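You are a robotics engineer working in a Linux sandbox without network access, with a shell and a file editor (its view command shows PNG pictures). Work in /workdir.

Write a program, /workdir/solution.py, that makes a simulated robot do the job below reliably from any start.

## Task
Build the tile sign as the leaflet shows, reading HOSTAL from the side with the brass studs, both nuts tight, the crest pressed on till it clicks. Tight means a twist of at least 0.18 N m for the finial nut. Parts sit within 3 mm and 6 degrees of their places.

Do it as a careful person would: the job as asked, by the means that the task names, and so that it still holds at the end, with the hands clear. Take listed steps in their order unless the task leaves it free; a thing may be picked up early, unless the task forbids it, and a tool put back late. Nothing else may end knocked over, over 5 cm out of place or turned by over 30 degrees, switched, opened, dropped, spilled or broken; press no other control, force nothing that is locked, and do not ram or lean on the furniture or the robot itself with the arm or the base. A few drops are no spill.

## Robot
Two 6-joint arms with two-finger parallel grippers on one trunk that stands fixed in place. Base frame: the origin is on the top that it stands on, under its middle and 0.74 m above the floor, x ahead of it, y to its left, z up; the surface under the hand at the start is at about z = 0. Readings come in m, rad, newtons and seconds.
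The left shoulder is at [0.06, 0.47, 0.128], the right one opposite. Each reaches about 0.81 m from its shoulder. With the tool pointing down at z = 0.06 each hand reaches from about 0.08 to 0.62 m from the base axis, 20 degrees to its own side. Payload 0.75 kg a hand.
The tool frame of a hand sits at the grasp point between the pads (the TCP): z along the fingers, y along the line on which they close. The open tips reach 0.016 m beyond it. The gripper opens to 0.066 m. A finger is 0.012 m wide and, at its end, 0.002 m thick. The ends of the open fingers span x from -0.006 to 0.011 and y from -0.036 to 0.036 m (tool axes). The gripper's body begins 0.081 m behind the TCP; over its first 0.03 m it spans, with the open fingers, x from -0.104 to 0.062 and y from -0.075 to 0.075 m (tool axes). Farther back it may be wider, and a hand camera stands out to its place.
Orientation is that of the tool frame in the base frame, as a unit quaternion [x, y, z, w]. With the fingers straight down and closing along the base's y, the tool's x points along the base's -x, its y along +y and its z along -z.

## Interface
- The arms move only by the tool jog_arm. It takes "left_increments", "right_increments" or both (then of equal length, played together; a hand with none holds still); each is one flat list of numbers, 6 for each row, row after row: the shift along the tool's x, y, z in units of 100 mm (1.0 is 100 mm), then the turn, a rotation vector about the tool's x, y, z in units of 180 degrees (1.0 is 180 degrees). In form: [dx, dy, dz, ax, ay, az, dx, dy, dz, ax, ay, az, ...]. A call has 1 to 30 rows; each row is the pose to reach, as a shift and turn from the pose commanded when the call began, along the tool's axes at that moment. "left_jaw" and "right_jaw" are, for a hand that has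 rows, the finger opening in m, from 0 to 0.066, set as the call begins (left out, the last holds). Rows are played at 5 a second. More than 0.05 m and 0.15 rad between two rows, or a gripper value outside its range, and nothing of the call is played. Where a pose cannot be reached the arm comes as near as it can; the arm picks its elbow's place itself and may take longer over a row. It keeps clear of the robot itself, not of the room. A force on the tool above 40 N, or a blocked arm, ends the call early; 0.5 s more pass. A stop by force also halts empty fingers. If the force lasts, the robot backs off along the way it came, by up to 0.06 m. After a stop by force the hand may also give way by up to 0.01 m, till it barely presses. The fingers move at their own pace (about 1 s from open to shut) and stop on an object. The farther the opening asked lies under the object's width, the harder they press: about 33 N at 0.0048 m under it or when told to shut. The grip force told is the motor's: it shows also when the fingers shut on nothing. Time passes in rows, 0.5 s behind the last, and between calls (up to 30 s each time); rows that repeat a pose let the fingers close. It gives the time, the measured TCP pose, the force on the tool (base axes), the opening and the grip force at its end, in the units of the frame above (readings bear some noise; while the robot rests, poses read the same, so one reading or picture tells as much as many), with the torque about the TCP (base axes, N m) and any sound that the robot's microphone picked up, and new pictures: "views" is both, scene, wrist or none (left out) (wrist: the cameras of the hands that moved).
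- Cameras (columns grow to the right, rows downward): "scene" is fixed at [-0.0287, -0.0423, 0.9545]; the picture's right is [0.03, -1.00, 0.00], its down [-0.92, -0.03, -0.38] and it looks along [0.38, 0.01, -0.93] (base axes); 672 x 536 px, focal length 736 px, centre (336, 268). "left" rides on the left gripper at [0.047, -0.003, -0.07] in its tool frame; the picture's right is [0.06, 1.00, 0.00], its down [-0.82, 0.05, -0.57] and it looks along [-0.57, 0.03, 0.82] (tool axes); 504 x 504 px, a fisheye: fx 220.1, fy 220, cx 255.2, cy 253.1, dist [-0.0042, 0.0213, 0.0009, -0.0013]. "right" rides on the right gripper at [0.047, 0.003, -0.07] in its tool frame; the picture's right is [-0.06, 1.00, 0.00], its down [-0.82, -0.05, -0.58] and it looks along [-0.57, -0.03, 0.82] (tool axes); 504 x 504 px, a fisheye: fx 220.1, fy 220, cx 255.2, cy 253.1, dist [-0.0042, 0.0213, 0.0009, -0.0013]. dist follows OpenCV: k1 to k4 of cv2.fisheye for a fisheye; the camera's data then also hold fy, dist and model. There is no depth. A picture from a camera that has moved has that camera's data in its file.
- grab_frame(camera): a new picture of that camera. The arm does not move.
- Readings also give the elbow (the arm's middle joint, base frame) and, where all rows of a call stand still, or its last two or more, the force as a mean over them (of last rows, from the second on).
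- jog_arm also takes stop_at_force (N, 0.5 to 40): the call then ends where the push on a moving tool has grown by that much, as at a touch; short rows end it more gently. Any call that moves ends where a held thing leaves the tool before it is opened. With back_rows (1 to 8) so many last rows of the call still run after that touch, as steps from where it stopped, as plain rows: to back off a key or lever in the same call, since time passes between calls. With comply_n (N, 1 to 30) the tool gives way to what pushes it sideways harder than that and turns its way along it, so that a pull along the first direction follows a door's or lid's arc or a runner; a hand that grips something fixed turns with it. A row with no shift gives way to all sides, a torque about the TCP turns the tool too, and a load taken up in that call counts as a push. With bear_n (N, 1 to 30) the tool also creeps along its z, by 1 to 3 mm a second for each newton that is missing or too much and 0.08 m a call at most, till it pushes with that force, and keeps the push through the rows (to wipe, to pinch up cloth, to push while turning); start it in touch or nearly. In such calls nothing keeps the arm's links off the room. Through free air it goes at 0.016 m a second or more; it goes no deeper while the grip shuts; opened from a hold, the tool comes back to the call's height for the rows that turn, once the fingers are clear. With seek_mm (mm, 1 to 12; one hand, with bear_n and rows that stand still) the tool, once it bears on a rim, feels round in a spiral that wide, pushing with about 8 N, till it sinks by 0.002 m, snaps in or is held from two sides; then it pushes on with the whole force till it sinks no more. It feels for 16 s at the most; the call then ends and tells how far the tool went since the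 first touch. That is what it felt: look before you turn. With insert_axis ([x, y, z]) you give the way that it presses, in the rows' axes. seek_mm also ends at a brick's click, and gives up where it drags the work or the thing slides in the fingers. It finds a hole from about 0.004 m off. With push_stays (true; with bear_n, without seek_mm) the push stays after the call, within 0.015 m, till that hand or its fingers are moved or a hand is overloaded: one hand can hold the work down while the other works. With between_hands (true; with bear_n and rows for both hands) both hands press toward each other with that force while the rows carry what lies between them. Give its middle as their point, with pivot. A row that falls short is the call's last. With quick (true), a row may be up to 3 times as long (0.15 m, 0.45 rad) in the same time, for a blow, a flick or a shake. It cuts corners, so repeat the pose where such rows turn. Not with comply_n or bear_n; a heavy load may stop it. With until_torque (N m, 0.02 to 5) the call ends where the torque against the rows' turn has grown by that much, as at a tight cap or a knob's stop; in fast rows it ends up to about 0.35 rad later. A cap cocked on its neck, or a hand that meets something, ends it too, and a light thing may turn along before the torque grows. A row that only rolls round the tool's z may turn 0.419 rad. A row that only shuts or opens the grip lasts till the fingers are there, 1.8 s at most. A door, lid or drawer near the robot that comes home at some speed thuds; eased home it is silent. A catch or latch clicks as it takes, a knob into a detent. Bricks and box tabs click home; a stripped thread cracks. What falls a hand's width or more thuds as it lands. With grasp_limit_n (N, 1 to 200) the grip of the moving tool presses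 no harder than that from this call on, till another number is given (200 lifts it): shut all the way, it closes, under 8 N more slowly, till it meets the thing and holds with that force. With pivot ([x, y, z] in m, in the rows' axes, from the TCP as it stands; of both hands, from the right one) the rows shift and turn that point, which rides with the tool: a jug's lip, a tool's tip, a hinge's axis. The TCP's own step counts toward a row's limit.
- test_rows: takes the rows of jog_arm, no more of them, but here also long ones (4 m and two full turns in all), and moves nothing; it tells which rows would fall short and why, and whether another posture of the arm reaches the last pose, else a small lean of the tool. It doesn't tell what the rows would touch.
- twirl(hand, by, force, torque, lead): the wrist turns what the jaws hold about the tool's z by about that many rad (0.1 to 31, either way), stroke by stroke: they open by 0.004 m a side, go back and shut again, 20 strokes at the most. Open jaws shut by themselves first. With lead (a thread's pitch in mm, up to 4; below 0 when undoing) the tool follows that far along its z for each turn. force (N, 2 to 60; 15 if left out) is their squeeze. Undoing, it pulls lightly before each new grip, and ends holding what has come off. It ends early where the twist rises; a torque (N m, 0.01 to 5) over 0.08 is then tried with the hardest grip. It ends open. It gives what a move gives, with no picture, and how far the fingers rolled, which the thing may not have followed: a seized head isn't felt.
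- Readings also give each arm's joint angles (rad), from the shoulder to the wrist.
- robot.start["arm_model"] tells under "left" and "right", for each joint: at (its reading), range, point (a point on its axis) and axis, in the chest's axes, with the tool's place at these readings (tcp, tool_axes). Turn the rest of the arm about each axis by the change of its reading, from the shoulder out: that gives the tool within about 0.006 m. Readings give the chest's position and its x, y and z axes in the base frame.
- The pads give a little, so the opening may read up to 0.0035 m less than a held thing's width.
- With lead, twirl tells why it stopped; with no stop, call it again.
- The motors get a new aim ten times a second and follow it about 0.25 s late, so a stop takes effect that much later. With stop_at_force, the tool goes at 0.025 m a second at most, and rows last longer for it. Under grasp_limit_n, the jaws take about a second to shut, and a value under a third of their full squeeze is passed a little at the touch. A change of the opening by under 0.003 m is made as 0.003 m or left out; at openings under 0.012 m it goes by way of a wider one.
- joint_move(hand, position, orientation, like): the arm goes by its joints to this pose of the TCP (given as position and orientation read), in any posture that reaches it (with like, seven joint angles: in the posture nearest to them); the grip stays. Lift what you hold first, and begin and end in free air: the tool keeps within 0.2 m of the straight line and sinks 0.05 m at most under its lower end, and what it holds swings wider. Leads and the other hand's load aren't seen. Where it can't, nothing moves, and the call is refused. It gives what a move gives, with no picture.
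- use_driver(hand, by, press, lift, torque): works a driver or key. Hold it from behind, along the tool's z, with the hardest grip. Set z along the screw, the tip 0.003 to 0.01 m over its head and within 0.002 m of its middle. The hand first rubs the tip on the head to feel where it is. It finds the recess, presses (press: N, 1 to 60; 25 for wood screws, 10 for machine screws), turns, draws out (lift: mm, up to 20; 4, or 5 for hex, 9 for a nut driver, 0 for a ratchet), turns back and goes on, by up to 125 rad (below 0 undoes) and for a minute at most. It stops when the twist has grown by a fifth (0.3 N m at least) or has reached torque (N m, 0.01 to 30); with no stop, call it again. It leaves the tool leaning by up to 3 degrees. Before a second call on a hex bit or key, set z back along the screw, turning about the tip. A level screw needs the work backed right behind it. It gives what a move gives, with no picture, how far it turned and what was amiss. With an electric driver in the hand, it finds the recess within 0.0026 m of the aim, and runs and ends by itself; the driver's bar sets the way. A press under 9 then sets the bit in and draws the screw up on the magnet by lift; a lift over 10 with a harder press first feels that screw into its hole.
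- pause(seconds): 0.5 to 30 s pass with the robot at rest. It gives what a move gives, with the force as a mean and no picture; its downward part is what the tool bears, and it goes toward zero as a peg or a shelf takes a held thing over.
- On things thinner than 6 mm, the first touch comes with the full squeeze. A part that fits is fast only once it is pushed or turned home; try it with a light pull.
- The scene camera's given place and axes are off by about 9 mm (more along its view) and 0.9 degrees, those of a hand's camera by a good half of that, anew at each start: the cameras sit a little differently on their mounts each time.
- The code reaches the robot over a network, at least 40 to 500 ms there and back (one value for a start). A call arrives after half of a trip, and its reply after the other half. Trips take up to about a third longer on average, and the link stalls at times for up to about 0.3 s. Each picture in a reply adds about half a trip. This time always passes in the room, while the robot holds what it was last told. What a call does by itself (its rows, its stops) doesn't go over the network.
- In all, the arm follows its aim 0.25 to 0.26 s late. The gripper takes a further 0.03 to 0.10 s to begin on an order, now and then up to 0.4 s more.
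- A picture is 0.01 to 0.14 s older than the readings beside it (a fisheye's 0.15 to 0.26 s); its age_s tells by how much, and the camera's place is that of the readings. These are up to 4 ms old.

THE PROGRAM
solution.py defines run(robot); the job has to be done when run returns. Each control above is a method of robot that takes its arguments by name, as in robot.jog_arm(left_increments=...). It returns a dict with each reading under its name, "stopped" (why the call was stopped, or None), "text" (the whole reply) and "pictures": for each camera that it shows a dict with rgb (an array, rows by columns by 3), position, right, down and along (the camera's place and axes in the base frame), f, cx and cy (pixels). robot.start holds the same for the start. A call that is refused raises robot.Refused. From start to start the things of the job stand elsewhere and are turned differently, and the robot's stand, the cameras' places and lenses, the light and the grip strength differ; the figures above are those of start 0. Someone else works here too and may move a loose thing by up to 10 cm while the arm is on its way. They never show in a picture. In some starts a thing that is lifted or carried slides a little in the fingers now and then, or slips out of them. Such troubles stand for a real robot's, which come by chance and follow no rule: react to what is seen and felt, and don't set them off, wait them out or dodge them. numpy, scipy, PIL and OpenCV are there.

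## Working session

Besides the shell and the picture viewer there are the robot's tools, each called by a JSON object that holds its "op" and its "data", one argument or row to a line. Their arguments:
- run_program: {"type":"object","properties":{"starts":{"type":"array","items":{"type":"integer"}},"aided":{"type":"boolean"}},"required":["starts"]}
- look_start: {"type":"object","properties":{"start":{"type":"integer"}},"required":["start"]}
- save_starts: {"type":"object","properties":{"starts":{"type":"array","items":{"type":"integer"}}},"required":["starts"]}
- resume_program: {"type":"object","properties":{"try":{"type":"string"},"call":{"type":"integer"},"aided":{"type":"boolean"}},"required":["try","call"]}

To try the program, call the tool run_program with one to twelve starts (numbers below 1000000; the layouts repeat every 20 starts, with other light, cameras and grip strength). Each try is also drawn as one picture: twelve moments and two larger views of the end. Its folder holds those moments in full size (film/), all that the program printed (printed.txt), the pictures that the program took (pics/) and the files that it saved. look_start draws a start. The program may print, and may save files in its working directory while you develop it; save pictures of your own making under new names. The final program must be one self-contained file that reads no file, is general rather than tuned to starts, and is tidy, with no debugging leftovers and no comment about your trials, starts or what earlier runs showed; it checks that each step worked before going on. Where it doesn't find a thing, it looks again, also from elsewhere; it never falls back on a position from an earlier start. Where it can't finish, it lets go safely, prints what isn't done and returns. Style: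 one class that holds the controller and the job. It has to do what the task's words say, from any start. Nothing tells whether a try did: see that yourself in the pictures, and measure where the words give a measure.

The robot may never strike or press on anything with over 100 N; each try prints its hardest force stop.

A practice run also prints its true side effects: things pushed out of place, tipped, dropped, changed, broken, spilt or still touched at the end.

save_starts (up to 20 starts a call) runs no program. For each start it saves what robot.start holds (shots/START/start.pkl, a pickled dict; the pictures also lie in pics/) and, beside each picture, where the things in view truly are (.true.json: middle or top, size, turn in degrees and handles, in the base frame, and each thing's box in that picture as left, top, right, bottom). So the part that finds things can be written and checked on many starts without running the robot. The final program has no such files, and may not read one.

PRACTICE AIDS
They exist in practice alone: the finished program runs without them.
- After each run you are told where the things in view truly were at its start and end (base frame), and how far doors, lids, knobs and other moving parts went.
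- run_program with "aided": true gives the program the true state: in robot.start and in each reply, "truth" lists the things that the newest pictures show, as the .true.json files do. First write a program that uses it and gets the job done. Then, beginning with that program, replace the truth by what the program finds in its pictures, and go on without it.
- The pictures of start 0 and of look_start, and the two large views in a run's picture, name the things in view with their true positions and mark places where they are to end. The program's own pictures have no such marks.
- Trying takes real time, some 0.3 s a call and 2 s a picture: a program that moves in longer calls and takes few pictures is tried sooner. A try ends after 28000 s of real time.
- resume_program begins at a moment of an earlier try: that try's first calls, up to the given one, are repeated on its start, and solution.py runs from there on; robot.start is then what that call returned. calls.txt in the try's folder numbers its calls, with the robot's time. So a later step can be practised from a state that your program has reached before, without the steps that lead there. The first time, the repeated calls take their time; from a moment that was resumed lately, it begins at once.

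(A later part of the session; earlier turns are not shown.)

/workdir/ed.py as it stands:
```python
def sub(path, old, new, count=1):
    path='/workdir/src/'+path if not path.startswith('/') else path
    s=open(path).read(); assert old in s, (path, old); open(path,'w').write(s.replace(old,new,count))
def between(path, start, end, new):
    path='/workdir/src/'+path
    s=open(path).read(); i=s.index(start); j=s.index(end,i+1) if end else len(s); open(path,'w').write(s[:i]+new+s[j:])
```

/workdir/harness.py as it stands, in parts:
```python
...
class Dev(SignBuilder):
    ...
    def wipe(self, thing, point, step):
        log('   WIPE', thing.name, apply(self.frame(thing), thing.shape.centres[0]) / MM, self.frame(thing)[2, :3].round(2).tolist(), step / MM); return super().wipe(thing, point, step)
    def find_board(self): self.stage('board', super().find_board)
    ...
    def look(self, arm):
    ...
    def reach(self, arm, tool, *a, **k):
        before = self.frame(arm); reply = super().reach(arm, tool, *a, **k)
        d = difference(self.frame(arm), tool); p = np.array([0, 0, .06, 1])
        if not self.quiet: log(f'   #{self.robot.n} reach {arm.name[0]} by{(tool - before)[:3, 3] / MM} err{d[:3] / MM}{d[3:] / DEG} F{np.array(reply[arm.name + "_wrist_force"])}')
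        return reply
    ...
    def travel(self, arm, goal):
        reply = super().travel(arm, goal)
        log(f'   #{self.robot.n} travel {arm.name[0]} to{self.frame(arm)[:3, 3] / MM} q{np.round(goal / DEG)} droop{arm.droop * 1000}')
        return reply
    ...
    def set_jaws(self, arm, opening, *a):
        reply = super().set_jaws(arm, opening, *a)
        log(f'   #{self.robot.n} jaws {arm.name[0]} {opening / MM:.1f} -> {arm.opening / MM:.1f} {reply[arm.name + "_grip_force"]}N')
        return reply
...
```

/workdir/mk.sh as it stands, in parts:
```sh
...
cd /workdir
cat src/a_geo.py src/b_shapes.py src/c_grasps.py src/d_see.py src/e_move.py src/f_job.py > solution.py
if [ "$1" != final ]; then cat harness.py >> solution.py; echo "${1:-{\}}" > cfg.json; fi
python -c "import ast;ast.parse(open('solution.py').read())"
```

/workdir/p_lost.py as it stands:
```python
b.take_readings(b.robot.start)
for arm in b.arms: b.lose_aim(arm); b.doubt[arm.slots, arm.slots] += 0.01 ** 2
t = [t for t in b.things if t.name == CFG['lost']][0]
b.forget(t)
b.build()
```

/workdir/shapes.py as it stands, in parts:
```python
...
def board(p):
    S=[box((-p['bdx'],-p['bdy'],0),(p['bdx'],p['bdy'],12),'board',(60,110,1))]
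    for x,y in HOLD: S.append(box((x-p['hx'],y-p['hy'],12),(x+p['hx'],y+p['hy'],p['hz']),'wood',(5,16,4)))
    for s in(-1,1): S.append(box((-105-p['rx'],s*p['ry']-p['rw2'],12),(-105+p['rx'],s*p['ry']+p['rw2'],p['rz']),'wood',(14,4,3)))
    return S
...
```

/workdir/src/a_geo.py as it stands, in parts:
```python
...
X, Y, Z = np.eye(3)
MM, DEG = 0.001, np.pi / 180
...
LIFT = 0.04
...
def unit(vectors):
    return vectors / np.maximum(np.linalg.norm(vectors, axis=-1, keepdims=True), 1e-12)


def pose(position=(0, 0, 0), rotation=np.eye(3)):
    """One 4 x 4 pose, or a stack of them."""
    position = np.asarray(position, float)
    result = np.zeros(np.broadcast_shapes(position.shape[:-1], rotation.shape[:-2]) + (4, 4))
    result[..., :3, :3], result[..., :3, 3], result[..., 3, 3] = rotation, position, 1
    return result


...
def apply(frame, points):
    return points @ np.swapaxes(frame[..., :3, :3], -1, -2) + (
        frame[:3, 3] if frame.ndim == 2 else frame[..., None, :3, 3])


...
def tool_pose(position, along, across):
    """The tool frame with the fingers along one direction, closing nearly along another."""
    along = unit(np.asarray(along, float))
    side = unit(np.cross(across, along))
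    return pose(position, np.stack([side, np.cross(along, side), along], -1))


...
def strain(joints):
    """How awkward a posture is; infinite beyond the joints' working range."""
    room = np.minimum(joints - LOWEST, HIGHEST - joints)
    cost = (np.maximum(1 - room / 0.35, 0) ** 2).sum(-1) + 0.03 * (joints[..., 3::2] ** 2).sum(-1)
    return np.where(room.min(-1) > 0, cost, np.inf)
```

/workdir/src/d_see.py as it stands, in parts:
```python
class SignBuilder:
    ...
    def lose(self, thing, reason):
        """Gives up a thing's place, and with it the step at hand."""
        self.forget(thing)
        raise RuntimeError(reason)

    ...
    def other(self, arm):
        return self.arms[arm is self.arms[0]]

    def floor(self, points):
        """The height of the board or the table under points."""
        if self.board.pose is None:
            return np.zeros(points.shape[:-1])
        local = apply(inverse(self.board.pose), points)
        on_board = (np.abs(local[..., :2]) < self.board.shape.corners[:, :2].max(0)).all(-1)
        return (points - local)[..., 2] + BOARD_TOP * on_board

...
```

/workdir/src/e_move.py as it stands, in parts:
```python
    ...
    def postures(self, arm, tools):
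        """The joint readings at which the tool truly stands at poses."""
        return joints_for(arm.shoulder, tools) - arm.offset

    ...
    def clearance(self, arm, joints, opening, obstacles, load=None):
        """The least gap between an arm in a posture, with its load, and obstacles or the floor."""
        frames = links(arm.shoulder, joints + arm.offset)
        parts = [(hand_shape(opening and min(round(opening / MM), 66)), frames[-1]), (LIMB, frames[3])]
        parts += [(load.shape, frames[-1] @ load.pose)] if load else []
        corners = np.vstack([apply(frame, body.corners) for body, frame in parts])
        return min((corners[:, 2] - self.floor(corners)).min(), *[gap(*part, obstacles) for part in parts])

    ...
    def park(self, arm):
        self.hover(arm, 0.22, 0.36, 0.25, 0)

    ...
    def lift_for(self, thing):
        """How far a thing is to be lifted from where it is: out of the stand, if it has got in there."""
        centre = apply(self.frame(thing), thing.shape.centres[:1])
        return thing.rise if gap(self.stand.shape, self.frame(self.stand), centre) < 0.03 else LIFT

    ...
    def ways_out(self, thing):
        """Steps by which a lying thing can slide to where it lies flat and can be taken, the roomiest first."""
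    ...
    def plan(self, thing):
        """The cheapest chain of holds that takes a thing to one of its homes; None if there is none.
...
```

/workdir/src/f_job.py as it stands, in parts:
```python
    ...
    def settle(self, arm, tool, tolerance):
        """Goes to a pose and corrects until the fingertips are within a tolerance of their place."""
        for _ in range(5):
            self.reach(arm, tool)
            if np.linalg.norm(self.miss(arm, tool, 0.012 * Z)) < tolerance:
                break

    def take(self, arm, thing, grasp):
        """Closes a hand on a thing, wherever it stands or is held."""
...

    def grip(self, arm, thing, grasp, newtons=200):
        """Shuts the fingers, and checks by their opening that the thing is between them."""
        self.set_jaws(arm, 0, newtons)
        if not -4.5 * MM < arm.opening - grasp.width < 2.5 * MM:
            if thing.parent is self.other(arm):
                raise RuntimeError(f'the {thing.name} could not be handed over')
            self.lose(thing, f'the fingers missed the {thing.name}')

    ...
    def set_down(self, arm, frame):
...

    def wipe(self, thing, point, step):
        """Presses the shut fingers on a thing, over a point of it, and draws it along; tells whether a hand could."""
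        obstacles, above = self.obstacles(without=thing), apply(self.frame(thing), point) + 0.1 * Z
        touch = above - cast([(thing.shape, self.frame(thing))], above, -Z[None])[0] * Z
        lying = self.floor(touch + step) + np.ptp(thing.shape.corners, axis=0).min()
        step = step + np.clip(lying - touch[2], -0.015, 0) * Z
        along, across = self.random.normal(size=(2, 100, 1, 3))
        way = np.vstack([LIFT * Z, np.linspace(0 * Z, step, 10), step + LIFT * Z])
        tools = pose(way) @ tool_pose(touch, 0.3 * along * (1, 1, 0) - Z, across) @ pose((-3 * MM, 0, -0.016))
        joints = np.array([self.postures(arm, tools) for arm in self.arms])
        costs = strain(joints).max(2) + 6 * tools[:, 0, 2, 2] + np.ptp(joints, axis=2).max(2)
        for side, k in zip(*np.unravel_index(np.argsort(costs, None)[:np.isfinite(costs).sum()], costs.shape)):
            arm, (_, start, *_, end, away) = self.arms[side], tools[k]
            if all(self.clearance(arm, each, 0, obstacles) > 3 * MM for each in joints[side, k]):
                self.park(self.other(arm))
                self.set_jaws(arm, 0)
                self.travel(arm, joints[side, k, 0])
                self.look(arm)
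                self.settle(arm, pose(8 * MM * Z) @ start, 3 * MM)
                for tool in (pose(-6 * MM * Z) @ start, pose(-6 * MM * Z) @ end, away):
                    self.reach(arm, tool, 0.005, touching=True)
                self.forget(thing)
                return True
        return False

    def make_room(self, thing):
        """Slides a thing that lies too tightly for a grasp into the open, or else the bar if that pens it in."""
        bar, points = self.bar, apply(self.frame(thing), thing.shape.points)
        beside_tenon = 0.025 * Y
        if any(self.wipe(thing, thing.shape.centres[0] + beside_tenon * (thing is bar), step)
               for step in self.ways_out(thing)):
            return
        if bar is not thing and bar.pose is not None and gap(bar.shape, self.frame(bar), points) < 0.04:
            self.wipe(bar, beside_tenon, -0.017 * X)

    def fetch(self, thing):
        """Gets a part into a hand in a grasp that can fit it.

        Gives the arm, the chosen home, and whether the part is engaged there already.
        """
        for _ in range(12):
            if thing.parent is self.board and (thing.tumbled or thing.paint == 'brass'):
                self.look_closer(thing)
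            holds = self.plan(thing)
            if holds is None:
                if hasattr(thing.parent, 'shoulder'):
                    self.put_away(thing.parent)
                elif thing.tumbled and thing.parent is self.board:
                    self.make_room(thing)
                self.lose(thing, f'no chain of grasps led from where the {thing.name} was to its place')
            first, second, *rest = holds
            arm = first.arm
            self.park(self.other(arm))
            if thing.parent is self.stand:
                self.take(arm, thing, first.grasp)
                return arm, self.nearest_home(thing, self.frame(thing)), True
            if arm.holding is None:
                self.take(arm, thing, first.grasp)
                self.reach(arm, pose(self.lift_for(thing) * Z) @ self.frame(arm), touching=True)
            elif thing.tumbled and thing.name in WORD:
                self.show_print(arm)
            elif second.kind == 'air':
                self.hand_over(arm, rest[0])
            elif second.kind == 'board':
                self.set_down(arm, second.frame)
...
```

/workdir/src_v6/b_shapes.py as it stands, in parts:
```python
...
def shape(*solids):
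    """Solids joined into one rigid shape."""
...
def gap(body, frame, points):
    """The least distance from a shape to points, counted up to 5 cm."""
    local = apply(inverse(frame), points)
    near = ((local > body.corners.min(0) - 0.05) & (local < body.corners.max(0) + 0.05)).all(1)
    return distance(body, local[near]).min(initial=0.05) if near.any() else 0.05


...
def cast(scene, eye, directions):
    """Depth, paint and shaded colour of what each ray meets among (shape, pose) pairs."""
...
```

```bash
cd /workdir; cat src/b_shapes.py | sed -n 1,288p
```

```text
# ------------------------------------------------------------------------------------ shapes

PAINTS = dict(
    unknown=(0, 0, 0), room=(150, 180, 180), table=(182, 135, 86), board=(200, 192, 160),
    wood=(192, 158, 104), paper=(250, 248, 230), iron=(70, 66, 58), sheen=(105, 102, 93),
    hole=(35, 33, 28), steel=(205, 205, 195), brass=(180, 143, 42), cobalt=(75, 95, 170),
    glaze=(232, 228, 210), clay=(165, 120, 82), cream=(235, 222, 190), H=(75, 88, 160),
    O=(245, 212, 70), S=(85, 160, 75), T=(235, 138, 62), A=(205, 72, 55), L=(155, 105, 165))
FULLY_LIT = dict(clay=[(208, 167, 114), (216, 184, 138)])
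GLARE = np.array([195, 189, 174])
MATT = ('table', 'board', 'wood', 'clay')
PAINT = {name: index for index, name in enumerate(PAINTS)}
COLOURS = np.array(list(PAINTS.values()), np.float32)

WORD = 'HOSTAL'
BOARD_TOP = 12 * MM
HOLDERS = ((5, 340), (55, -255), (5, -340), (-45, 255), (55, 255), (-45, -255))
PITCH, RAIL_TOP, POST_TOP, END_TOP, STUD_TOP, STUD_OUT = 56, 15, 73, 92, 109, 177
BAR_THICK, TENON_TOP, STEM_END = 6, 19, 41.8
BRASS_OUT, BRASS_ROW = 25, (-140, 0, 140)
LETTERS = dict(   # centre lines on a tile's face, from its lower left corner
    H=((15, 60), (15, 25), (15, 43), (35, 43), (35, 60), (35, 25)),
    O=((25, 60), (18, 55), (15, 43), (18, 31), (25, 25), (32, 31), (35, 43), (32, 55), (25, 60)),
    S=((33, 56), (25, 60), (17, 56), (18, 47), (32, 41), (33, 30), (25, 25), (17, 30)),
    T=((15, 60), (35, 60), (25, 60), (25, 25)),
    A=((15, 25), (25, 60), (35, 25), (32, 36), (18, 36)),
    L=((18, 60), (18, 25), (35, 25)))


def solid(corners, paint, faces=(), outlined=True):
    """A convex solid with samples of its edges and its skin; faces are (normal, other paint)."""
    corners = np.array(corners, float) * MM
    hull = ConvexHull(corners)
    planes, face = np.unique(hull.equations.round(7), axis=0, return_inverse=True)
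    face = face.ravel()
    paints = np.full(len(planes), PAINT[paint])
    for normal, other in faces:
        paints[planes[:, :3] @ normal > 0.99] = PAINT[other]
    edges = []
    for one, corner in np.ndindex(hull.neighbors.shape):
        sides = face[[one, hull.neighbors[one, corner]]]
        if sides[0] < sides[1]:
            start, end = corners[np.delete(hull.simplices[one], corner)]
            count = min(int(np.linalg.norm(end - start) / 0.0025) + 1, 110)
            edges += [(start + (end - start) * (k + 0.5) / count, unit(end - start), *planes[sides, :3])
                      for k in range(count)]
    triangles = corners[hull.simplices]
    areas = np.linalg.norm(np.cross(*(triangles[:, 1:] - triangles[:, :1]).swapaxes(0, 1)), axis=1) / 2
    count = int(np.clip(hull.area / 3e-5, 60, 700))
    chosen = np.searchsorted(np.cumsum(areas) / areas.sum(), (np.arange(count) + 0.5) / count)
    mix = np.random.default_rng(0).dirichlet(np.ones(3), count)
    skin = np.column_stack([np.einsum('nk,nkc->nc', mix, triangles[chosen]), planes[face[chosen], :3],
                            np.full(count, hull.area / count), paints[face[chosen]]])
    centre = (corners.min(0) + corners.max(0)) / 2
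    return Record(corners=corners, planes=planes, paints=paints, edges=np.array(edges), skin=skin,
                  centre=centre, radius=np.linalg.norm(corners - centre, axis=1).max(),
                  outlined=outlined and paint != 'unknown')


def box(x, y, z, paint, **options):
    return solid(list(itertools.product(x, y, z)), paint, **options)


def iron(x, y, z, **options):
    return box(x, y, z, 'iron', faces=[(Z, 'sheen'), (-Z, 'sheen')], **options)


def lathe(profile, paint, at=(0, 0, 0), axis=2, sides=24, **options):
    """A round solid from (radius, height) pairs."""
    angles = np.arange(sides) * 2 * np.pi / sides
    grow = 2 / (1 + np.cos(np.pi / sides))
    corners = [(grow * radius * np.cos(angle), grow * radius * np.sin(angle), height)
               for radius, height in profile for angle in angles]
    return solid(np.roll(corners, axis + 1, axis=1) + at, paint, **options)


def ball(radius, paint, at, sides=12):
    angles = np.linspace(0, np.pi, sides // 2 + 1)
    return lathe(list(zip(radius * np.sin(angles), radius * np.cos(angles))), paint, at, sides=sides)


def shape(*solids):
    """Solids joined into one rigid shape."""
    sizes = [len(each.planes) for each in solids]
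    body = Record(solids=solids, planes=np.vstack([each.planes for each in solids]),
                  starts=np.cumsum([0] + sizes[:-1]),
                  centres=np.array([each.centre for each in solids]),
                  radii=np.array([each.radius for each in solids]),
                  corners=np.vstack([each.corners for each in solids]),
                  edges=np.vstack([each.edges[:None if each.outlined else 0] for each in solids]))
    skin = np.vstack([each.skin for each in solids])
    body.skin = skin[distance(body, skin[:, :3] + 2e-5 * skin[:, 3:6]) > 0]
    points = np.vstack([body.corners] + [each.edges[:, 0] for each in solids] + [body.skin[:, :3]])
    body.points = points[np.unique(points // (4 * MM), axis=0, return_index=True)[1]]
    return body


def distance(body, points):
    """How far points lie outside a shape, a little less than true near its corners."""
    heights = points @ body.planes[:, :3].T + body.planes[:, 3]
    return np.maximum.reduceat(heights, body.starts, axis=1).min(1)


def gap(body, frame, points):
    """The least distance from a shape to points, counted up to 5 cm."""
    local = apply(inverse(frame), points)
    near = ((local > body.corners.min(0) - 0.05) & (local < body.corners.max(0) + 0.05)).all(1)
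    return distance(body, local[near]).min(initial=0.05) if near.any() else 0.05


def board_shape():
    holders = [box((x - 8.7, x + 8.7), (y - 29.6, y + 29.6), (12, 25.3), 'wood') for x, y in HOLDERS]
    rests = [box((-128, -82), (y - 5, y + 5), (12, 22), 'wood') for y in (-110, 110)]
    body = shape(box((-165, 165), (-420, 420), (0, 12), 'clay', faces=[(Z, 'board')]), *holders, *rests)
    body.points = body.points[body.points[:, 2] > BOARD_TOP + MM]
    return body


def leaflet_shape():
    corners = [(x, y, z) for x, z in ((-96, 0), (46, 265), (96, 0)) for y in (-210, 210)]
    return shape(solid(corners, 'paper'))


def stand_shape():
    """The brass studs are on the -x side, and the word runs toward -y."""
    solids = [iron((-34.8, 34.8), (-191.8, 191.8), (0, 6.8)), iron((-7.4, 7.4), (-183.8, 183.8), (6.8, RAIL_TOP))]
    flanges = ((-7.4, -5.3), (5.3, 7.4))
    for y in PITCH * np.arange(-2, 3):
        solids += [iron(x, (y - 6, y + 6), (RAIL_TOP, POST_TOP)) for x in flanges]
        solids.append(iron((-5.3, 5.3), (y - 2.4, y + 2.4), (RAIL_TOP, 66), outlined=False))
    for end in (-1, 1):
        solids += [iron(x, (end * 162, end * 175), (RAIL_TOP, END_TOP)) for x in flanges]
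        solids += [iron((-7.4, 7.4), (end * 175, end * 183.8), (RAIL_TOP, END_TOP)),
                   iron((-5.3, 5.3), (end * 165.6, end * 175), (RAIL_TOP, 84), outlined=False),
                   lathe(((2.8, END_TOP), (2.8, STUD_TOP)), 'steel', (0, end * STUD_OUT, 0), sides=12)]
    return shape(*solids, *[ball(3, 'brass', (-BRASS_OUT, y, 6.8), sides=8) for y in BRASS_ROW])


def bar_shape():
    holes = [lathe(((3.8, 5), (3.8, BAR_THICK + 0.05)), 'hole', (0, y, 0), sides=16)
             for y in (-STUD_OUT, STUD_OUT)]
    return shape(iron((-10, 10), (-190, 190), (0, BAR_THICK)),
                 iron((-2.5, 2.5), (-5, 5), (BAR_THICK, TENON_TOP)), *holes)


def tile_shape(letter):
    """The letter is on the -x face, inside a border of the tile's own colour."""
    return shape(box((-4, 4), (-24.9, 24.9), (0, 75), 'glaze', faces=[(X, 'clay')]),
                 box((-4.03, -3), (-24.3, 24.3), (0.7, 74.3), letter),
                 box((-4.06, -3), (-18, 18), (7, 68), 'cream'))


def tile_print(letter):
    """A tile's face, a pixel to the millimetre: the letter, and the flower with its leaves at the foot."""
    face = np.full((76, 51, 3), PAINTS['cream'], np.float32)
    cv2.polylines(face, [np.array(LETTERS[letter])], False, (65, 65, 120), 3)
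    cv2.line(face, (14, 16), (36, 16), (120, 155, 95), 2)
    cv2.circle(face, (25, 16), 4, PAINTS[letter], -1)
    return cv2.GaussianBlur(face, (0, 0), 1.3)


def nut_shape():
    return shape(lathe(((13, 0), (13, 13)), 'brass'),
                 lathe(((6, 13), (6, 17)), 'brass', sides=12, outlined=False),
                 ball(7.2, 'brass', (0, 0, 23), sides=16))


def crest_shape():
    """Both faces show the flower; the origin is the middle of the disc."""
    rim = ((25.3, -6.45), (27, -3.3), (27.6, 0), (27, 3.3), (25.3, 6.45))
    rings = ((24.5, 'cobalt'), (21.6, 'glaze'), (19, 'cobalt'), (9.3, 'T'))
    return shape(lathe(rim, 'cobalt', axis=0, sides=32, faces=[(X, 'glaze'), (-X, 'glaze')]),
                 lathe(((11.5, -STEM_END), (11.5, -23.5)), 'cobalt'),
                 *[lathe(((radius, -6.48 - 0.03 * layer), (radius, 6.48 + 0.03 * layer)), paint, axis=0, sides=40,
                         outlined=radius > 20) for layer, (radius, paint) in enumerate(rings)])


def robot_shape(shoulders):
    """The arms' feet and the camera pole between them."""
    solids = [lathe(((60, 0), (60, 900)), 'unknown', sides=8)]
    for x, y, z in np.array(shoulders) / MM:
        solids += [lathe(((120, 0), (120, 14)), 'unknown', (x, y, 0), sides=8),
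                   lathe(((75, 0), (75, z - 40)), 'unknown', (x, y, 0), sides=8)]
    return shape(*solids)


@functools.lru_cache(maxsize=None)
def hand_shape(opening_mm):
    """The gripper's body, and its fingers if an opening is given."""
    solids = [box((-40, 42), (-78, 78), (-112, -78), 'unknown'),
              box((40, 66), (-12, 12), (-110, -65), 'unknown'),
              box((-106, -40), (-25, 25), (-152, -98), 'unknown'),
              box((-40, 42), (-40, 40), (-235, -112), 'unknown')]
    tip, knuckle, root = (-2.5, 8.5, 2, 16), (-21, 20, 24, -34), (-32, 32, 26, -55)
    for side in (-1, 1) if opening_mm is not None else ():
        for sections in ((tip, knuckle), (knuckle, root, (-32, 32, 26, -80))):
            solids.append(solid([(x, side * (opening_mm / 2 + y), z) for back, front, thick, z in sections
                                 for x in (back, front) for y in (0, thick)], 'unknown'))
    return shape(*solids)


LIMB = shape(box((-35, 35), (-35, 35), (-330, 0), 'unknown'))

# The fingers' outline in the hand's own camera: ends (x, y from the inner face, z) and span used.
FINGER_OUTLINE = (((17.6, 24.1, -34.1), (7.8, 2, 15.2), np.linspace(0.25, 0.96, 30)),
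                  ((8.1, 0, 15.95), (-2.1, 0, 15.95), np.linspace(0.15, 0.85, 10)),
                  ((-2.1, 0, 15.95), (-28.1, 7.25, -55.1), np.linspace(0.04, 0.85, 40)))


# ---------------------------------------------------------------------------------- pictures

def cast(scene, eye, directions):
    """Depth, paint and shaded colour of what each ray meets among (shape, pose) pairs."""
    depth = eye[2] / np.maximum(-directions[:, 2], 1e-3)
    ground = eye[:2] + depth[:, None] * directions[:, :2]
    on_table = (np.abs(ground - (0.3, 0)) < (0.42, 0.6)).all(1)
    paint = np.where(on_table, PAINT['table'], PAINT['room'])
    upward = np.ones(len(directions))
    for body, frame in scene:
        origin, local = apply(inverse(frame), eye), directions @ frame[:3, :3]
        toward = body.centres - origin
        near = (toward @ local.T) ** 2 > ((toward ** 2).sum(1) - body.radii ** 2)[:, None]
        for each, passing in zip(body.solids, near):
            rays = np.flatnonzero(passing)
            if len(rays):
                slope = local[rays] @ each.planes[:, :3].T + 1e-12
                crossing = -(each.planes[:, :3] @ origin + each.planes[:, 3]) / slope
                entering = np.where(slope < 0, crossing, -np.inf)
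                entry, face = entering.max(1), entering.argmax(1)
                hit = (entry > 0) & (entry < np.where(slope > 0, crossing, np.inf).min(1)) & (entry < depth[rays])
                rays, face = rays[hit], face[hit]
                depth[rays], paint[rays] = entry[hit], each.paints[face]
                upward[rays] = each.planes[face, :3] @ frame[2, :3]
    return depth, paint, shaded(paint, upward)


def shaded(paint, upward):
    return COLOURS[paint] * (0.78 + 0.22 * np.clip(upward, -0.5, 1))[..., None]


def sample(image, pixels):
    """Reads an image between its pixels; outside it reads zero."""
    grid = pixels.reshape(len(pixels), -1, 2).astype(np.float32)
    return cv2.remap(image, grid, None, cv2.INTER_LINEAR).reshape(pixels.shape[:-1] + image.shape[2:])


def tint(colour):
    """Colour coordinates in which hue counts for more than brightness."""
    red, green, blue = np.moveaxis(np.asarray(colour, np.float32), -1, 0)
    total = red + green + blue + 20
    return np.stack([(red - green) / total, (green - blue) / total, 0.08 * np.log(total)], -1)


def misfit(tints, paint):
    """How far each pixel's tint lies from a paint's, glare allowed for."""
    name = list(PAINTS)[paint]
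    shades = [tint((1 - share) * np.array(colour) + share * GLARE)
              for colour in (0.9 * COLOURS[paint], *FULLY_LIT.get(name, ()))
              for share in ((0, 0.15) if name in MATT else (0, 0.25, 0.5))]
    return np.sqrt(np.min([cv2.transform((tints - shade) ** 2, np.ones((1, 3))) for shade in shades], axis=0))


def search_edges(image, free, edges, reach):
    """Looks across each expected edge for its step in colour; what a shadow could also make counts for less.

    Gives the offsets, which were found, and where a step of any colour lies right on the edge.
    """
    span = np.ceil(reach.max()) + 1.5
    offsets = np.arange(-span, span + 0.1, 0.5)
    lines = edges.pixels[:, None] + offsets[:, None] * edges.normals[:, None]
    along = edges.normals[:, None, ::-1] * (1, -1)
    colours = sum(sample(image, lines + side * along) for side in (-1, 0, 1)) / 3
    filters = unit(edges.steps - 0.75 * (edges.steps * edges.hues).sum(1, keepdims=True) * edges.hues)
    strength = (edges.steps * filters).sum(1)
    level = np.einsum('nsc,nc->ns', colours, filters / strength[:, None])
    rise = (level[:, 4:] - level[:, :-4] + 0.5 * (level[:, 3:-1] - level[:, 1:-3])) / 1.3
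    before, here, after, offsets = rise[:, :-2], rise[:, 1:-1], rise[:, 2:], offsets[3:-3]
    peaks = (here >= before) & (here > after) & (np.abs(offsets) <= reach[:, None])
    peaks &= sample(free, lines[:, 3:-3]) > 0.99
    merit = np.where(peaks, np.minimum(here, 1) * np.exp(-0.5 * (offsets / reach[:, None]) ** 2), -1)
    best = np.arange(len(merit)), merit.argmax(1)
    bend = np.minimum(before[best] - 2 * here[best] + after[best], -1e-6)
    found = (merit[best] > 0) & (here[best] > 0.2) & (here[best] * strength > 6)
    contrast = np.linalg.norm(colours[:, 5:-1] - colours[:, 1:-5], axis=2) * (np.abs(offsets) < 2.8)
    visible = (contrast.max(1) > 20) & (np.abs(offsets[contrast.argmax(1)]) < 1.3)
    return np.where(found, offsets[best[1]] + 0.25 * (before[best] - after[best]) / bend, 0), found, visible
```

```bash
cd /workdir; cp -r src src_v7; cat > /tmp/e.py <<'EOF'
from ed import *
between('src/f_job.py', '    def wipe(self, thing, point, step):', '    def fetch(self, thing):', '''    def wipe(self, thing, step):
        """Presses the shut fingers on a lying thing and draws it along; tells whether a hand could."""
        frame, obstacles = self.frame(thing), self.obstacles(without=thing)
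        above = apply(frame, thing.shape.centres[0] + 0.025 * Y * (thing is self.bar)) + 0.1 * Z
        touch = above - cast([(thing.shape, frame)], above, -Z[None])[0] * Z
        lying = self.floor(touch + step) + np.ptp(thing.shape.corners, axis=0).min()
        step = step + DRAG * unit(step) + np.clip(lying - touch[2], -0.015, 0) * Z
        along, across = self.random.normal(size=(2, 100, 1, 3))
        way = np.vstack([LIFT * Z, np.linspace(0 * Z, step, 10), step + LIFT * Z])
        tools = pose(way) @ tool_pose(touch, 0.3 * along * (1, 1, 0) - Z, across) @ pose((-3 * MM, 0, -0.016))
        joints = np.array([self.postures(arm, tools) for arm in self.arms])
        costs = strain(joints).max(2) + 6 * tools[:, 0, 2, 2] + np.ptp(joints, axis=2).max(2)
        for side, k in zip(*np.unravel_index(np.argsort(costs, None)[:np.isfinite(costs).sum()], costs.shape)):
            arm, (_, start, *_, end, away) = self.arms[side], tools[k]
            if all(self.clearance(arm, each, 0, obstacles) > 3 * MM for each in joints[side, k]):
                self.park(self.other(arm))
                self.set_jaws(arm, 0)
                self.travel(arm, joints[side, k, 0])
                self.look(arm)
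                self.settle(arm, pose(8 * MM * Z) @ start, 3 * MM)
                for tool in (pose(-6 * MM * Z) @ start, pose(-6 * MM * Z) @ end, away):
                    self.reach(arm, tool, 0.005, touching=True)
                return True
        return False

''')
sub('src/f_job.py', '''                elif thing.tumbled and thing.parent is self.board:
                    self.make_room(thing)
''', '''                elif thing.tumbled and thing.parent is self.board and any(
                        self.wipe(thing, step) for step in self.ways_out(thing)):
                    self.lose(thing, f'the {thing.name} lay too tightly for a grasp, and was slid aside')
''')
sub('harness.py', 'def wipe(self, thing, point, step):', 'def wipe(self, thing, step):')
sub('harness.py', 'super().wipe(thing, point, step)', 'super().wipe(thing, step)')
EOF
PYTHONPATH=. python /tmp/e.py; sed -n 1,60p src/a_geo.py; cat ed.py; grep -n "wipe\|make_room" t52.py
```

```text
"""Builds the HOSTAL tile sign with two arms, guided by the hand cameras.

Every part is modelled as a few convex solids. Parts are found by their colours, and a Kalman
filter then fits their edges in each picture, learning the arms' joint errors as it goes. A
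search over grasps picks the way to each part's place: directly, by way of the board, or from
hand to hand. Shapes are written in millimetres; everything else is in metres and radians.
"""
import contextlib
import functools
import heapq
import itertools
from types import SimpleNamespace as Record

import cv2
import numpy as np
from scipy.spatial import ConvexHull
from scipy.spatial.transform import Rotation

X, Y, Z = np.eye(3)
MM, DEG = 0.001, np.pi / 180
TIGHT = 0.335    # N m, as read at the wrist with its friction; a nut needs 0.18
STROKE = 2.75   # the last joint's angle at either end of a stroke on a nut
LIFT = 0.04
WIDE, NARROW = 0.018, 0.008   # how much wider than a thing the fingers open, as a rule and at the least
GRAZE = 0.002                 # how far short of a grasp the fingertips may be stopped by what lies below
SHORT = 0.006                 # how far above the board a thing may be let go if the fingers reach below it
TOUR = ((0.22, 0.11, 0.22, 0), (0.3, 0.11, 0.2, 35), (0.42, 0.25, 0.21, 10), (0.24, 0.3, 0.19, 40))


# ---------------------------------------------------------------------------------- geometry

def unit(vectors):
    return vectors / np.maximum(np.linalg.norm(vectors, axis=-1, keepdims=True), 1e-12)


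def pose(position=(0, 0, 0), rotation=np.eye(3)):
    """One 4 x 4 pose, or a stack of them."""
    position = np.asarray(position, float)
    result = np.zeros(np.broadcast_shapes(position.shape[:-1], rotation.shape[:-2]) + (4, 4))
    result[..., :3, :3], result[..., :3, 3], result[..., 3, 3] = rotation, position, 1
    return result


def turn(axis, angle=1.0):
    vectors = np.asarray(angle)[..., None] * axis
    matrices = Rotation.from_rotvec(vectors.reshape(-1, 3)).as_matrix()
    return pose(rotation=matrices.reshape(vectors.shape[:-1] + (3, 3)))


def tipped(axis, *degrees):
    return [turn(axis, angle * DEG) for angle in degrees]


def inverse(frame):
    back = np.swapaxes(frame[..., :3, :3], -1, -2)
    return pose(-(back @ frame[..., :3, 3:])[..., 0], back)


def apply(frame, points):
    return points @ np.swapaxes(frame[..., :3, :3], -1, -2) + (
def sub(path, old, new, count=1):
    path='/workdir/src/'+path if not path.startswith('/') else path
    s=open(path).read(); assert old in s, (path, old); open(path,'w').write(s.replace(old,new,count))
def between(path, start, end, new):
    path='/workdir/src/'+path
    s=open(path).read(); i=s.index(start); j=s.index(end,i+1) if end else len(s); open(path,'w').write(s[:i]+new+s[j:])
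1:# offline: parts settled on a height map; plans and wipes
49:    def wipe(th,point,step):
50:        ok=SignBuilder.wipe(b,th,point,step); log.append(f'{th.name}{"" if ok else "?"}{(step/MM).round()}')
54:    b.wipe=wipe
56:        b.make_room(t)
57:        if log[-1:]==['OK'] or b.plan(t): return out+f'wipe{n} {log} {time.time()-t0:.0f}s',2Traceback (most recent call last):
  File "/tmp/e.py", line 2, in <module>
    between('src/f_job.py', '    def wipe(self, thing, point, step):', '    def fetch(self, thing):', '''    def wipe(self, thing, step):
    ~~~~~~~^^^^^^^^^^^^^^^^^^^^^^^^^^^^^^^^^^^^^^^^^^^^^^^^^^^^^^^^^^^^^^^^^^^^^^^^^^^^^^^^^^^^^^^^^^^^^^^^^^^^^^^^^^^^^^^^^^^^^^^^^^^^^^
            """Presses the shut fingers on a lying thing and draws it along; tells whether a hand could."""
            ^^^^^^^^^^^^^^^^^^^^^^^^^^^^^^^^^^^^^^^^^^^^^^^^^^^^^^^^^^^^^^^^^^^^^^^^^^^^^^^^^^^^^^^^^^^^^^^
    ...<22 lines>...
    
    
    ''')
    ^^^^
  File "/workdir/ed.py", line 6, in between
    s=open(path).read(); i=s.index(start); j=s.index(end,i+1) if end else len(s); open(path,'w').write(s[:i]+new+s[j:])
      ~~~~^^^^^^
FileNotFoundError: [Errno 2] No such file or directory: '/workdir/src/src/f_job.py'
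```

```bash
cd /workdir; sed -i "s#'src/f_job.py'#'f_job.py'#; s#'harness.py'#'/workdir/harness.py'#" /tmp/e.py; cat >> /tmp/e.py <<'EOF'
sub('a_geo.py', '''TOUR = (''', '''DRAG = 0.011                  # how far the fingers trail their aim when they slide a thing along
TOUR = (''')
EOF
PYTHONPATH=. python /tmp/e.py; ./mk.sh '{"save":0,"stop":"first nut","resume":"043_start313/ck_A.pkl","probe":"p_lost.py","lost":"A"}'; awk 'length>120' src/*.py
```

```text
(no output)
```

{"op": "resume_program", "data": {
  "try": "043_start313",
  "call": 695
}}

```text
start 313: the program ran to its end; ended at 2024 s after 316 calls; force stops 0; side effects: ts t was dropped, not set down; ts h was dropped, not set down; ts a was dropped, not set down; ts o was dropped, not set down; picture: runs/046_start313/film.png
truly, at the start (base frame, m): sign stand middle [0.364, 0.029, 0.067], turned -90.0 degrees; blue letter tile middle [0.361, 0.369, 0.05], turned -90.0 degrees; yellow letter tile middle [0.415, -0.225, 0.05], turned -90.0 degrees; green letter tile middle [0.366, -0.311, 0.05], turned -90.0 degrees; orange letter tile middle [0.312, 0.284, 0.05], turned -90.0 degrees; red letter tile middle [0.412, 0.285, 0.05], turned -90.0 degrees; purple letter tile middle [0.315, -0.226, 0.05], turned -90.0 degrees; top bar middle [0.254, 0.029, 0.032], turned -90.0 degrees; finial nut middle [0.407, 0.446, 0.027], turned -156.0 degrees; finial nut middle [0.167, 0.017, 0.011], turned 72.0 degrees; flower crest middle [0.487, -0.099, 0.022], turned -167.0 degrees; beige work board middle [0.359, 0.029, 0.013], turned -90.0 degrees; tile sign leaflet middle [0.64, 0.05, 0.133], turned -90.0 degrees
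truly, at the end (base frame, m): sign stand middle [0.364, 0.029, 0.067], turned -90.0 degrees; blue letter tile middle [0.363, 0.17, 0.066], turned -89.0 degrees; yellow letter tile middle [0.363, 0.113, 0.066], turned -91.0 degrees; green letter tile middle [0.364, 0.057, 0.066], turned -90.0 degrees; orange letter tile middle [0.364, 0.002, 0.066], turned -89.0 degrees; red letter tile middle [0.304, -0.021, 0.016], turned -180.0 degrees; purple letter tile middle [0.315, -0.226, 0.05], turned -90.0 degrees; top bar middle [0.253, 0.029, 0.032], turned -90.0 degrees; finial nut middle [0.407, 0.446, 0.027], turned -156.0 degrees; finial nut middle [0.167, 0.017, 0.011], turned 72.0 degrees; flower crest middle [0.487, -0.099, 0.022], turned -167.0 degrees; beige work board middle [0.359, 0.029, 0.013], turned -90.0 degrees
A: no chain of grasps led from where the A was to its place
A: no chain of grasps led from where the A was to its place
A: no chain of grasps led from where the A was to its place
A: the A lay too tightly for a grasp, and was slid aside
A: no chain of grasps led from where the A was to its place
A: no chain of grasps led from where the A was to its place
A: no chain of grasps led from where the A was to its place
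A: the A lay too tightly for a grasp, and was slid aside
A: no chain of grasps led from where the A was to its place
Stopped, as the A could not be fitted. Not fitted: A, L, bar, first nut, second nut, crest.
calls 868 looks 265 real 418
```

```bash
cd /workdir; grep -n "WIPE\|^!!" runs/046_start313/log.txt | cut -c1-150; for n in $(grep -n "was slid" runs/046_start313/log.txt | cut -d: -f1); do sed -n "$((n-12)),$((n))p" runs/046_start313/log.txt | cut -c1-150; done; grep -n "look.*A:" runs/046_start313/log.txt | tail -4
```

```text
49:!! A: no chain of grasps led from where the A was to its place
86:   WIPE A [307.7 -27.7  15. ] [1.0, -0.01, 0.02] [144.5  16.8   0. ]
98:   WIPE A [307.7 -27.7  15. ] [1.0, -0.01, 0.02] [132.8  40.4  -0. ]
100:!! A: no chain of grasps led from where the A was to its place
150:!! A: no chain of grasps led from where the A was to its place
195:   WIPE A [307.2 -27.7  14.7] [1.0, 0.02, 0.02] [-4.6  9.1  0. ]
204:!! A: the A lay too tightly for a grasp, and was slid aside
254:!! A: no chain of grasps led from where the A was to its place
294:   WIPE A [307.1 -25.   14.9] [1.0, -0.01, -0.02] [135.   42.5  -0. ]
305:!! A: no chain of grasps led from where the A was to its place
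356:!! A: no chain of grasps led from where the A was to its place
393:   WIPE A [307.4 -25.1  15.3] [1.0, -0.01, 0.02] [143.1  23.2   0. ]
398:   WIPE A [307.4 -25.1  15.3] [1.0, -0.01, 0.02] [136.5  57.8   0. ]
401:   WIPE A [307.4 -25.1  15.3] [1.0, -0.01, 0.02] [139.2  10.8   0. ]
405:   WIPE A [307.4 -25.1  15.3] [1.0, -0.01, 0.02] [-4.7  9.7 -0. ]
414:!! A: the A lay too tightly for a grasp, and was slid aside
452:   WIPE A [307.8 -21.4  14.8] [1.0, -0.02, 0.03] [143.6  17.1  -0. ]
465:!! A: no chain of grasps led from where the A was to its place
466:!! Stopped, as the A could not be fitted. Not fitted: A, L, bar, first nut, second nut, crest.
473:!! calls 868 looks 265 real 418
  plan A 
  plan A 
  plan A l:start:0 l:air:47 r:air:43 r:goal:0
   WIPE A [307.2 -27.7  14.7] [1.0, 0.02, 0.02] [-4.6  9.1  0. ]
   #681 jaws r 0.0 -> 0.0 21.8N
   #683 travel r to[313.9 -28.5  75.5] q[60. 30. 76.  3. 70. -5.] droop[-3.  20.6 12.8 -0.1  6.5 -6.5]
   #684 look199 r stand:78/255 A:100/43
   #685 reach r by[ -6.4   3.6 -33.5] err[-1.5  2.2  0.3][ 0.6 -0.  -0.2] F[0.7 0.1 1. ]
   #686 reach r by[  1.5  -2.2 -14.3] err[1.5 0.5 7.6][ 0.2 -0.3  0.4] F[-2.  -2.6  9.2]
   #687 reach r by[-11.1  18.4  -7.6] err[10.  -3.9  7.6][ 0.  -1.  -0.8] F[-0.9 -6.9  6.7]
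   #688 reach r by[-10.    3.9  38.4] err[-0.3 -0.8 -1.5][-0.7 -0.2  0.3] F[ 0.3  0.3 -2. ]
   FORGET A 140
!! A: the A lay too tightly for a grasp, and was slid aside
  plan A 
  plan A 
  plan A l:start:0 l:air:50 r:air:48 r:goal:0
   WIPE A [307.4 -25.1  15.3] [1.0, -0.01, 0.02] [-4.7  9.7 -0. ]
   #822 jaws r 0.0 -> 0.0 21.8N
   #823 travel r to[310.5 -26.4  76.3] q[59. 33. 70.  5. 76. -3.] droop[-0.4 18.2 13.  -0.9 -1.6 -5.8]
   #824 look252 r stand:77/225 A:90/59
   #825 reach r by[ -1.9   3.8 -33.5] err[-0.3  1.1 -1. ][-0.1 -0.  -0.1] F[-0.5  0.6  1. ]
   #826 reach r by[  0.3  -1.1 -13. ] err[-0.3  0.7  6.9][ 0.2  0.2 -0.2] F[-1.  -2.4 12.4]
   #827 reach r by[-9.2 18.9 -6.9] err[ 7.9 -3.9  7.3][ 0.3 -0.2 -1.1] F[-1.5 -7.1  6.2]
   #828 reach r by[-7.9  3.9 38.7] err[ 0.5 -0.8  0.5][-0.2  0.4 -0.5] F[ 0.9  0.  -1.5]
   FORGET A 130
!! A: the A lay too tightly for a grasp, and was slid aside
408:   #824 look252 r stand:77/225 A:90/59
445:   #857 look263 r stand:99/542 A:97/69
447:   #859 look264 r stand:99/613 A:97/66 crest:57/49
449:   #861 look265 r stand:99/521 A:81/80
```

```bash
cd /workdir; cat t52.py; ls /tmp/*.log /tmp/t52* 2>/dev/null
```

```text
# offline: parts settled on a height map; plans and wipes
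import os; os.environ['OPENBLAS_NUM_THREADS']='1'
from off import *
from multiprocessing import Pool
def heights(b,t):
    gx,gy=np.mgrid[0.1:0.62:0.002,-0.56:0.56:0.002]; H=b.floor(np.stack([gx,gy,0*gx],-1)).astype(np.float32)
    for th in b.known():
        if th is t or th is b.leaflet: continue
        for s in th.shape.solids:
            c=apply(b.frame(th),s.corners)
            if th is b.board and c[:,2].max()<.016: continue
            m=np.zeros(H.shape,np.uint8); cv2.fillConvexPoly(m,cv2.convexHull((((c[:,:2]-(0.1,-0.56))/0.002)[:,::-1]).round().astype(np.int32)),1)
            H=np.where(m>0,np.maximum(H,c[:,2].max()),H)
    return H
def settle(b,t,H,xy,rng):
    P=t.shape.points; com=t.shape.skin[:,:3].T@t.shape.skin[:,6]/t.shape.skin[:,6].sum(); P=P-com
    def z(F):
        q=apply(F,P); i=((q[...,:2]-(0.1,-0.56))/0.002).round().astype(int).clip(0,np.array(H.shape)-1)
        return (H[i[...,0],i[...,1]]-q[...,2]).max(1)+F[:,2,3]
    F=pose((*xy,0),Rotation.random(random_state=rng.integers(1e9)).as_matrix())[None]; F[:,2,3]=z(F)
    size=np.abs(P).max()
    for it in range(70):
        s=rng.normal(size=(40,6))*(.0015,.0015,0,.004/size,.004/size,.001/size)*rng.uniform(.05,1,(40,1))
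        G=nudge(F[0],s); G[:,2,3]=z(G); cost=G[:,2,3]+0.15*np.linalg.norm(s[:,:2],axis=1)
        k=cost.argmin()
        if cost[k]<F[0,2,3]: F=G[k:k+1]
    return F[0]@pose(-com)
def case(what,seed):
    rng=np.random.default_rng(seed)
    name={'nut':rng.choice(['first_nut','second_nut']),'tile':rng.choice(list('HOSTAL'))}.get(what,what)
    cks=sorted(glob.glob(f'runs/030_*/ck_{name}.pkl')); b=load(cks[seed%len(cks)][5:]); t=[t for t in b.things if t.name==name.replace('_',' ')][0]
    if t.homes is None: b.assign_studs(t,b.nuts[1])
    a,g=b.frame(t)[:2,3],(b.frame(b.stand)@t.homes[0])[:2,3]; H=heights(b,t)
    while True:
        xy=a+(g-a)*rng.uniform()+rng.normal(size=2)*.04
        fr=settle(b,t,H,xy,rng)
        if apply(fr,t.shape.corners)[:,2].min()<.04 and fr[0,3]<.52: break
    b.put(t,b.board,fr,1,1); t.tumbled=True
    return b,t,fr
def one(seed):
    b,t,fr=case(what,seed)
    out=f'{seed} {t.name} {apply(fr,t.shape.centres[0])/MM} up{fr[2,:3].round(1)} '; t0=time.time()
    P=b.plan(t)
    if P:
        h=b.hindrance(P[0].arm,P[0].frame@P[0].grasp.pose,P[0].grasp.width,.04,b.obstacles(without=t))
        return out+f'graze {h:.0f} '+brief(P),1+2*(h>9)
    log=[]
    b.park=b.set_jaws=b.travel=b.look=b.settle=b.reach=b.forget=lambda *a,**k: None
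    def wipe(th,point,step):
        ok=SignBuilder.wipe(b,th,point,step); log.append(f'{th.name}{"" if ok else "?"}{(step/MM).round()}')
        if ok and th is not t: b.put(th,b.board,pose(step)@b.frame(th),1,1)
        elif ok: log.append('OK')
        return ok
    b.wipe=wipe
    for n in range(3):
        b.make_room(t)
        if log[-1:]==['OK'] or b.plan(t): return out+f'wipe{n} {log} {time.time()-t0:.0f}s',2
    return out+f'FAIL {log} {time.time()-t0:.0f}s',0
def show(what,seeds):
    ims=[]
    for seed in seeds:
        b,t,fr=case(what,seed); c=apply(fr,t.shape.centres[0]); eye=c+(-.13,.03,.2); R=tool_pose(eye,c-eye,(-1,0,0))[:3,:3]
        v,u=np.mgrid[-.6:.6:260j,-.7:.7:300j]; d=unit(np.stack([u,v,1+0*u],-1).reshape(-1,3))@R.T
        dep,_,col=cast([(x.shape,b.frame(x)) for x in b.known()],eye,d); im=col.reshape(260,300,3)[...,::-1].astype(np.uint8).copy()
        cv2.putText(im,str(seed),(5,20),0,.6,(255,0,0)); ims.append(im)
    while len(ims)%4: ims.append(ims[0]*0)
    cv2.imwrite('v/a.jpg',np.vstack([np.hstack(ims[i:i+4]) for i in range(0,len(ims),4)]))
if __name__=='__main__':
    what=sys.argv[1]; seeds=range(int(sys.argv[2])) if len(sys.argv)==3 else list(map(int,sys.argv[2:]))
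    with Pool(2) as p: R=p.map(one,seeds,1)
    for r in R:
        if r[1]!=1: print(r[0])
    print(np.bincount([r[1] for r in R]))
    bad=[s for s,r in zip(seeds,R) if not r[1]]
    if bad: show(what,bad[:12])
```

```bash
cd /workdir; cat > /tmp/e.py <<'EOF'
from ed import *
sub('f_job.py', '''                elif thing.tumbled and thing.parent is self.board and any(
                        self.wipe(thing, step) for step in self.ways_out(thing)):
                    self.lose(thing, f'the {thing.name} lay too tightly for a grasp, and was slid aside')
''', '''                elif thing.tumbled and thing.parent is self.board:
                    self.make_room(thing)
''')
sub('f_job.py', '''    def fetch(self, thing):''', '''    def make_room(self, thing):
        """Frees a thing that lies too tightly for a grasp.

        If the bar pens it in, that goes to the near end of its rests; otherwise the thing is slid into the open.
        """
        bar, points = self.bar, apply(self.frame(thing), thing.shape.points)
        spare = bar.pose[0, 3] + 0.121 if bar.pose is not None and not (bar.tumbled or bar.brought) else 0
        holds = spare > 0.01 and gap(bar.shape, self.frame(bar), points) < 0.04 and self.plan(bar)
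        if holds:
            place = self.board.pose @ pose(-spare * X) @ bar.pose
            self.pick_up(holds[0].arm, bar, holds[0].grasp)
            self.set_down(holds[0].arm, place)
        else:
            for step in self.ways_out(thing):
                if self.wipe(thing, step):
                    return

    def fetch(self, thing):''')
sub('f_job.py', '''            self.park(self.other(arm))
            if thing.parent is self.stand:
                self.take(arm, thing, first.grasp)
''', '''            self.park(self.other(arm))
            if thing.parent is self.stand:
                self.take(arm, thing, first.grasp)
''')
sub('f_job.py', '''                self.take(arm, thing, first.grasp)
                self.reach(arm, pose(self.lift_for(thing) * Z) @ self.frame(arm), touching=True)
''', '''                self.pick_up(arm, thing, first.grasp)
''')
sub('f_job.py', '''    def grip(self, arm''', '''    def pick_up(self, arm, thing, grasp):
        self.park(self.other(arm))
        self.take(arm, thing, grasp)
        self.reach(arm, pose(self.lift_for(thing) * Z) @ self.frame(arm), touching=True)

    def grip(self, arm''')
sub('a_geo.py', 'DRAG = 0.011 ', 'DRAG = 0.02  ')
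EOF
PYTHONPATH=. python /tmp/e.py; ./mk.sh '{"save":0,"stop":"first nut","resume":"043_start313/ck_A.pkl","probe":"p_lost.py","lost":"A"}'; awk 'length>120' src/*.py
```

```text
(no output)
```

{"op": "resume_program", "data": {
  "try": "043_start313",
  "call": 695
}}

```text
start 313: the program ran to its end; ended at 2081 s after 375 calls; force stops 0; side effects: ts t was dropped, not set down; ts h was dropped, not set down; ts a was dropped, not set down; ts o was dropped, not set down; picture: runs/047_start313/film.png
truly, at the start (base frame, m): sign stand middle [0.364, 0.029, 0.067], turned -90.0 degrees; blue letter tile middle [0.361, 0.369, 0.05], turned -90.0 degrees; yellow letter tile middle [0.415, -0.225, 0.05], turned -90.0 degrees; green letter tile middle [0.366, -0.311, 0.05], turned -90.0 degrees; orange letter tile middle [0.312, 0.284, 0.05], turned -90.0 degrees; red letter tile middle [0.412, 0.285, 0.05], turned -90.0 degrees; purple letter tile middle [0.315, -0.226, 0.05], turned -90.0 degrees; top bar middle [0.254, 0.029, 0.032], turned -90.0 degrees; finial nut middle [0.407, 0.446, 0.027], turned -156.0 degrees; finial nut middle [0.167, 0.017, 0.011], turned 72.0 degrees; flower crest middle [0.487, -0.099, 0.022], turned -167.0 degrees; beige work board middle [0.359, 0.029, 0.013], turned -90.0 degrees; tile sign leaflet middle [0.64, 0.05, 0.133], turned -90.0 degrees
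truly, at the end (base frame, m): sign stand middle [0.364, 0.03, 0.067], turned -90.0 degrees; blue letter tile middle [0.363, 0.17, 0.066], turned -89.0 degrees; yellow letter tile middle [0.363, 0.113, 0.066], turned -91.0 degrees; green letter tile middle [0.364, 0.057, 0.066], turned -90.0 degrees; orange letter tile middle [0.365, 0.001, 0.066], turned -90.0 degrees; red letter tile middle [0.196, -0.096, 0.018], turned -152.0 degrees; purple letter tile middle [0.315, -0.226, 0.05], turned -90.0 degrees; top bar middle [0.238, 0.031, 0.032], turned -89.0 degrees; finial nut middle [0.407, 0.446, 0.027], turned -156.0 degrees; finial nut middle [0.167, 0.017, 0.011], turned 72.0 degrees; flower crest middle [0.487, -0.099, 0.022], turned -167.0 degrees; beige work board middle [0.359, 0.03, 0.013], turned -90.0 degrees
A: no chain of grasps led from where the A was to its place
A: no chain of grasps led from where the A was to its place
A: no chain of grasps led from where the A was to its place
A: no chain of grasps led from where the A was to its place
A: the fingers missed the A
A: no chain of grasps led from where the A was to its place
A: there is no room to take the A this way
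A: no chain of grasps led from where the A was to its place
A: the A slipped out of the fingers
Stopped, as the A could not be fitted. Not fitted: A, L, bar, first nut, second nut, crest.
calls 927 looks 267 real 376
```

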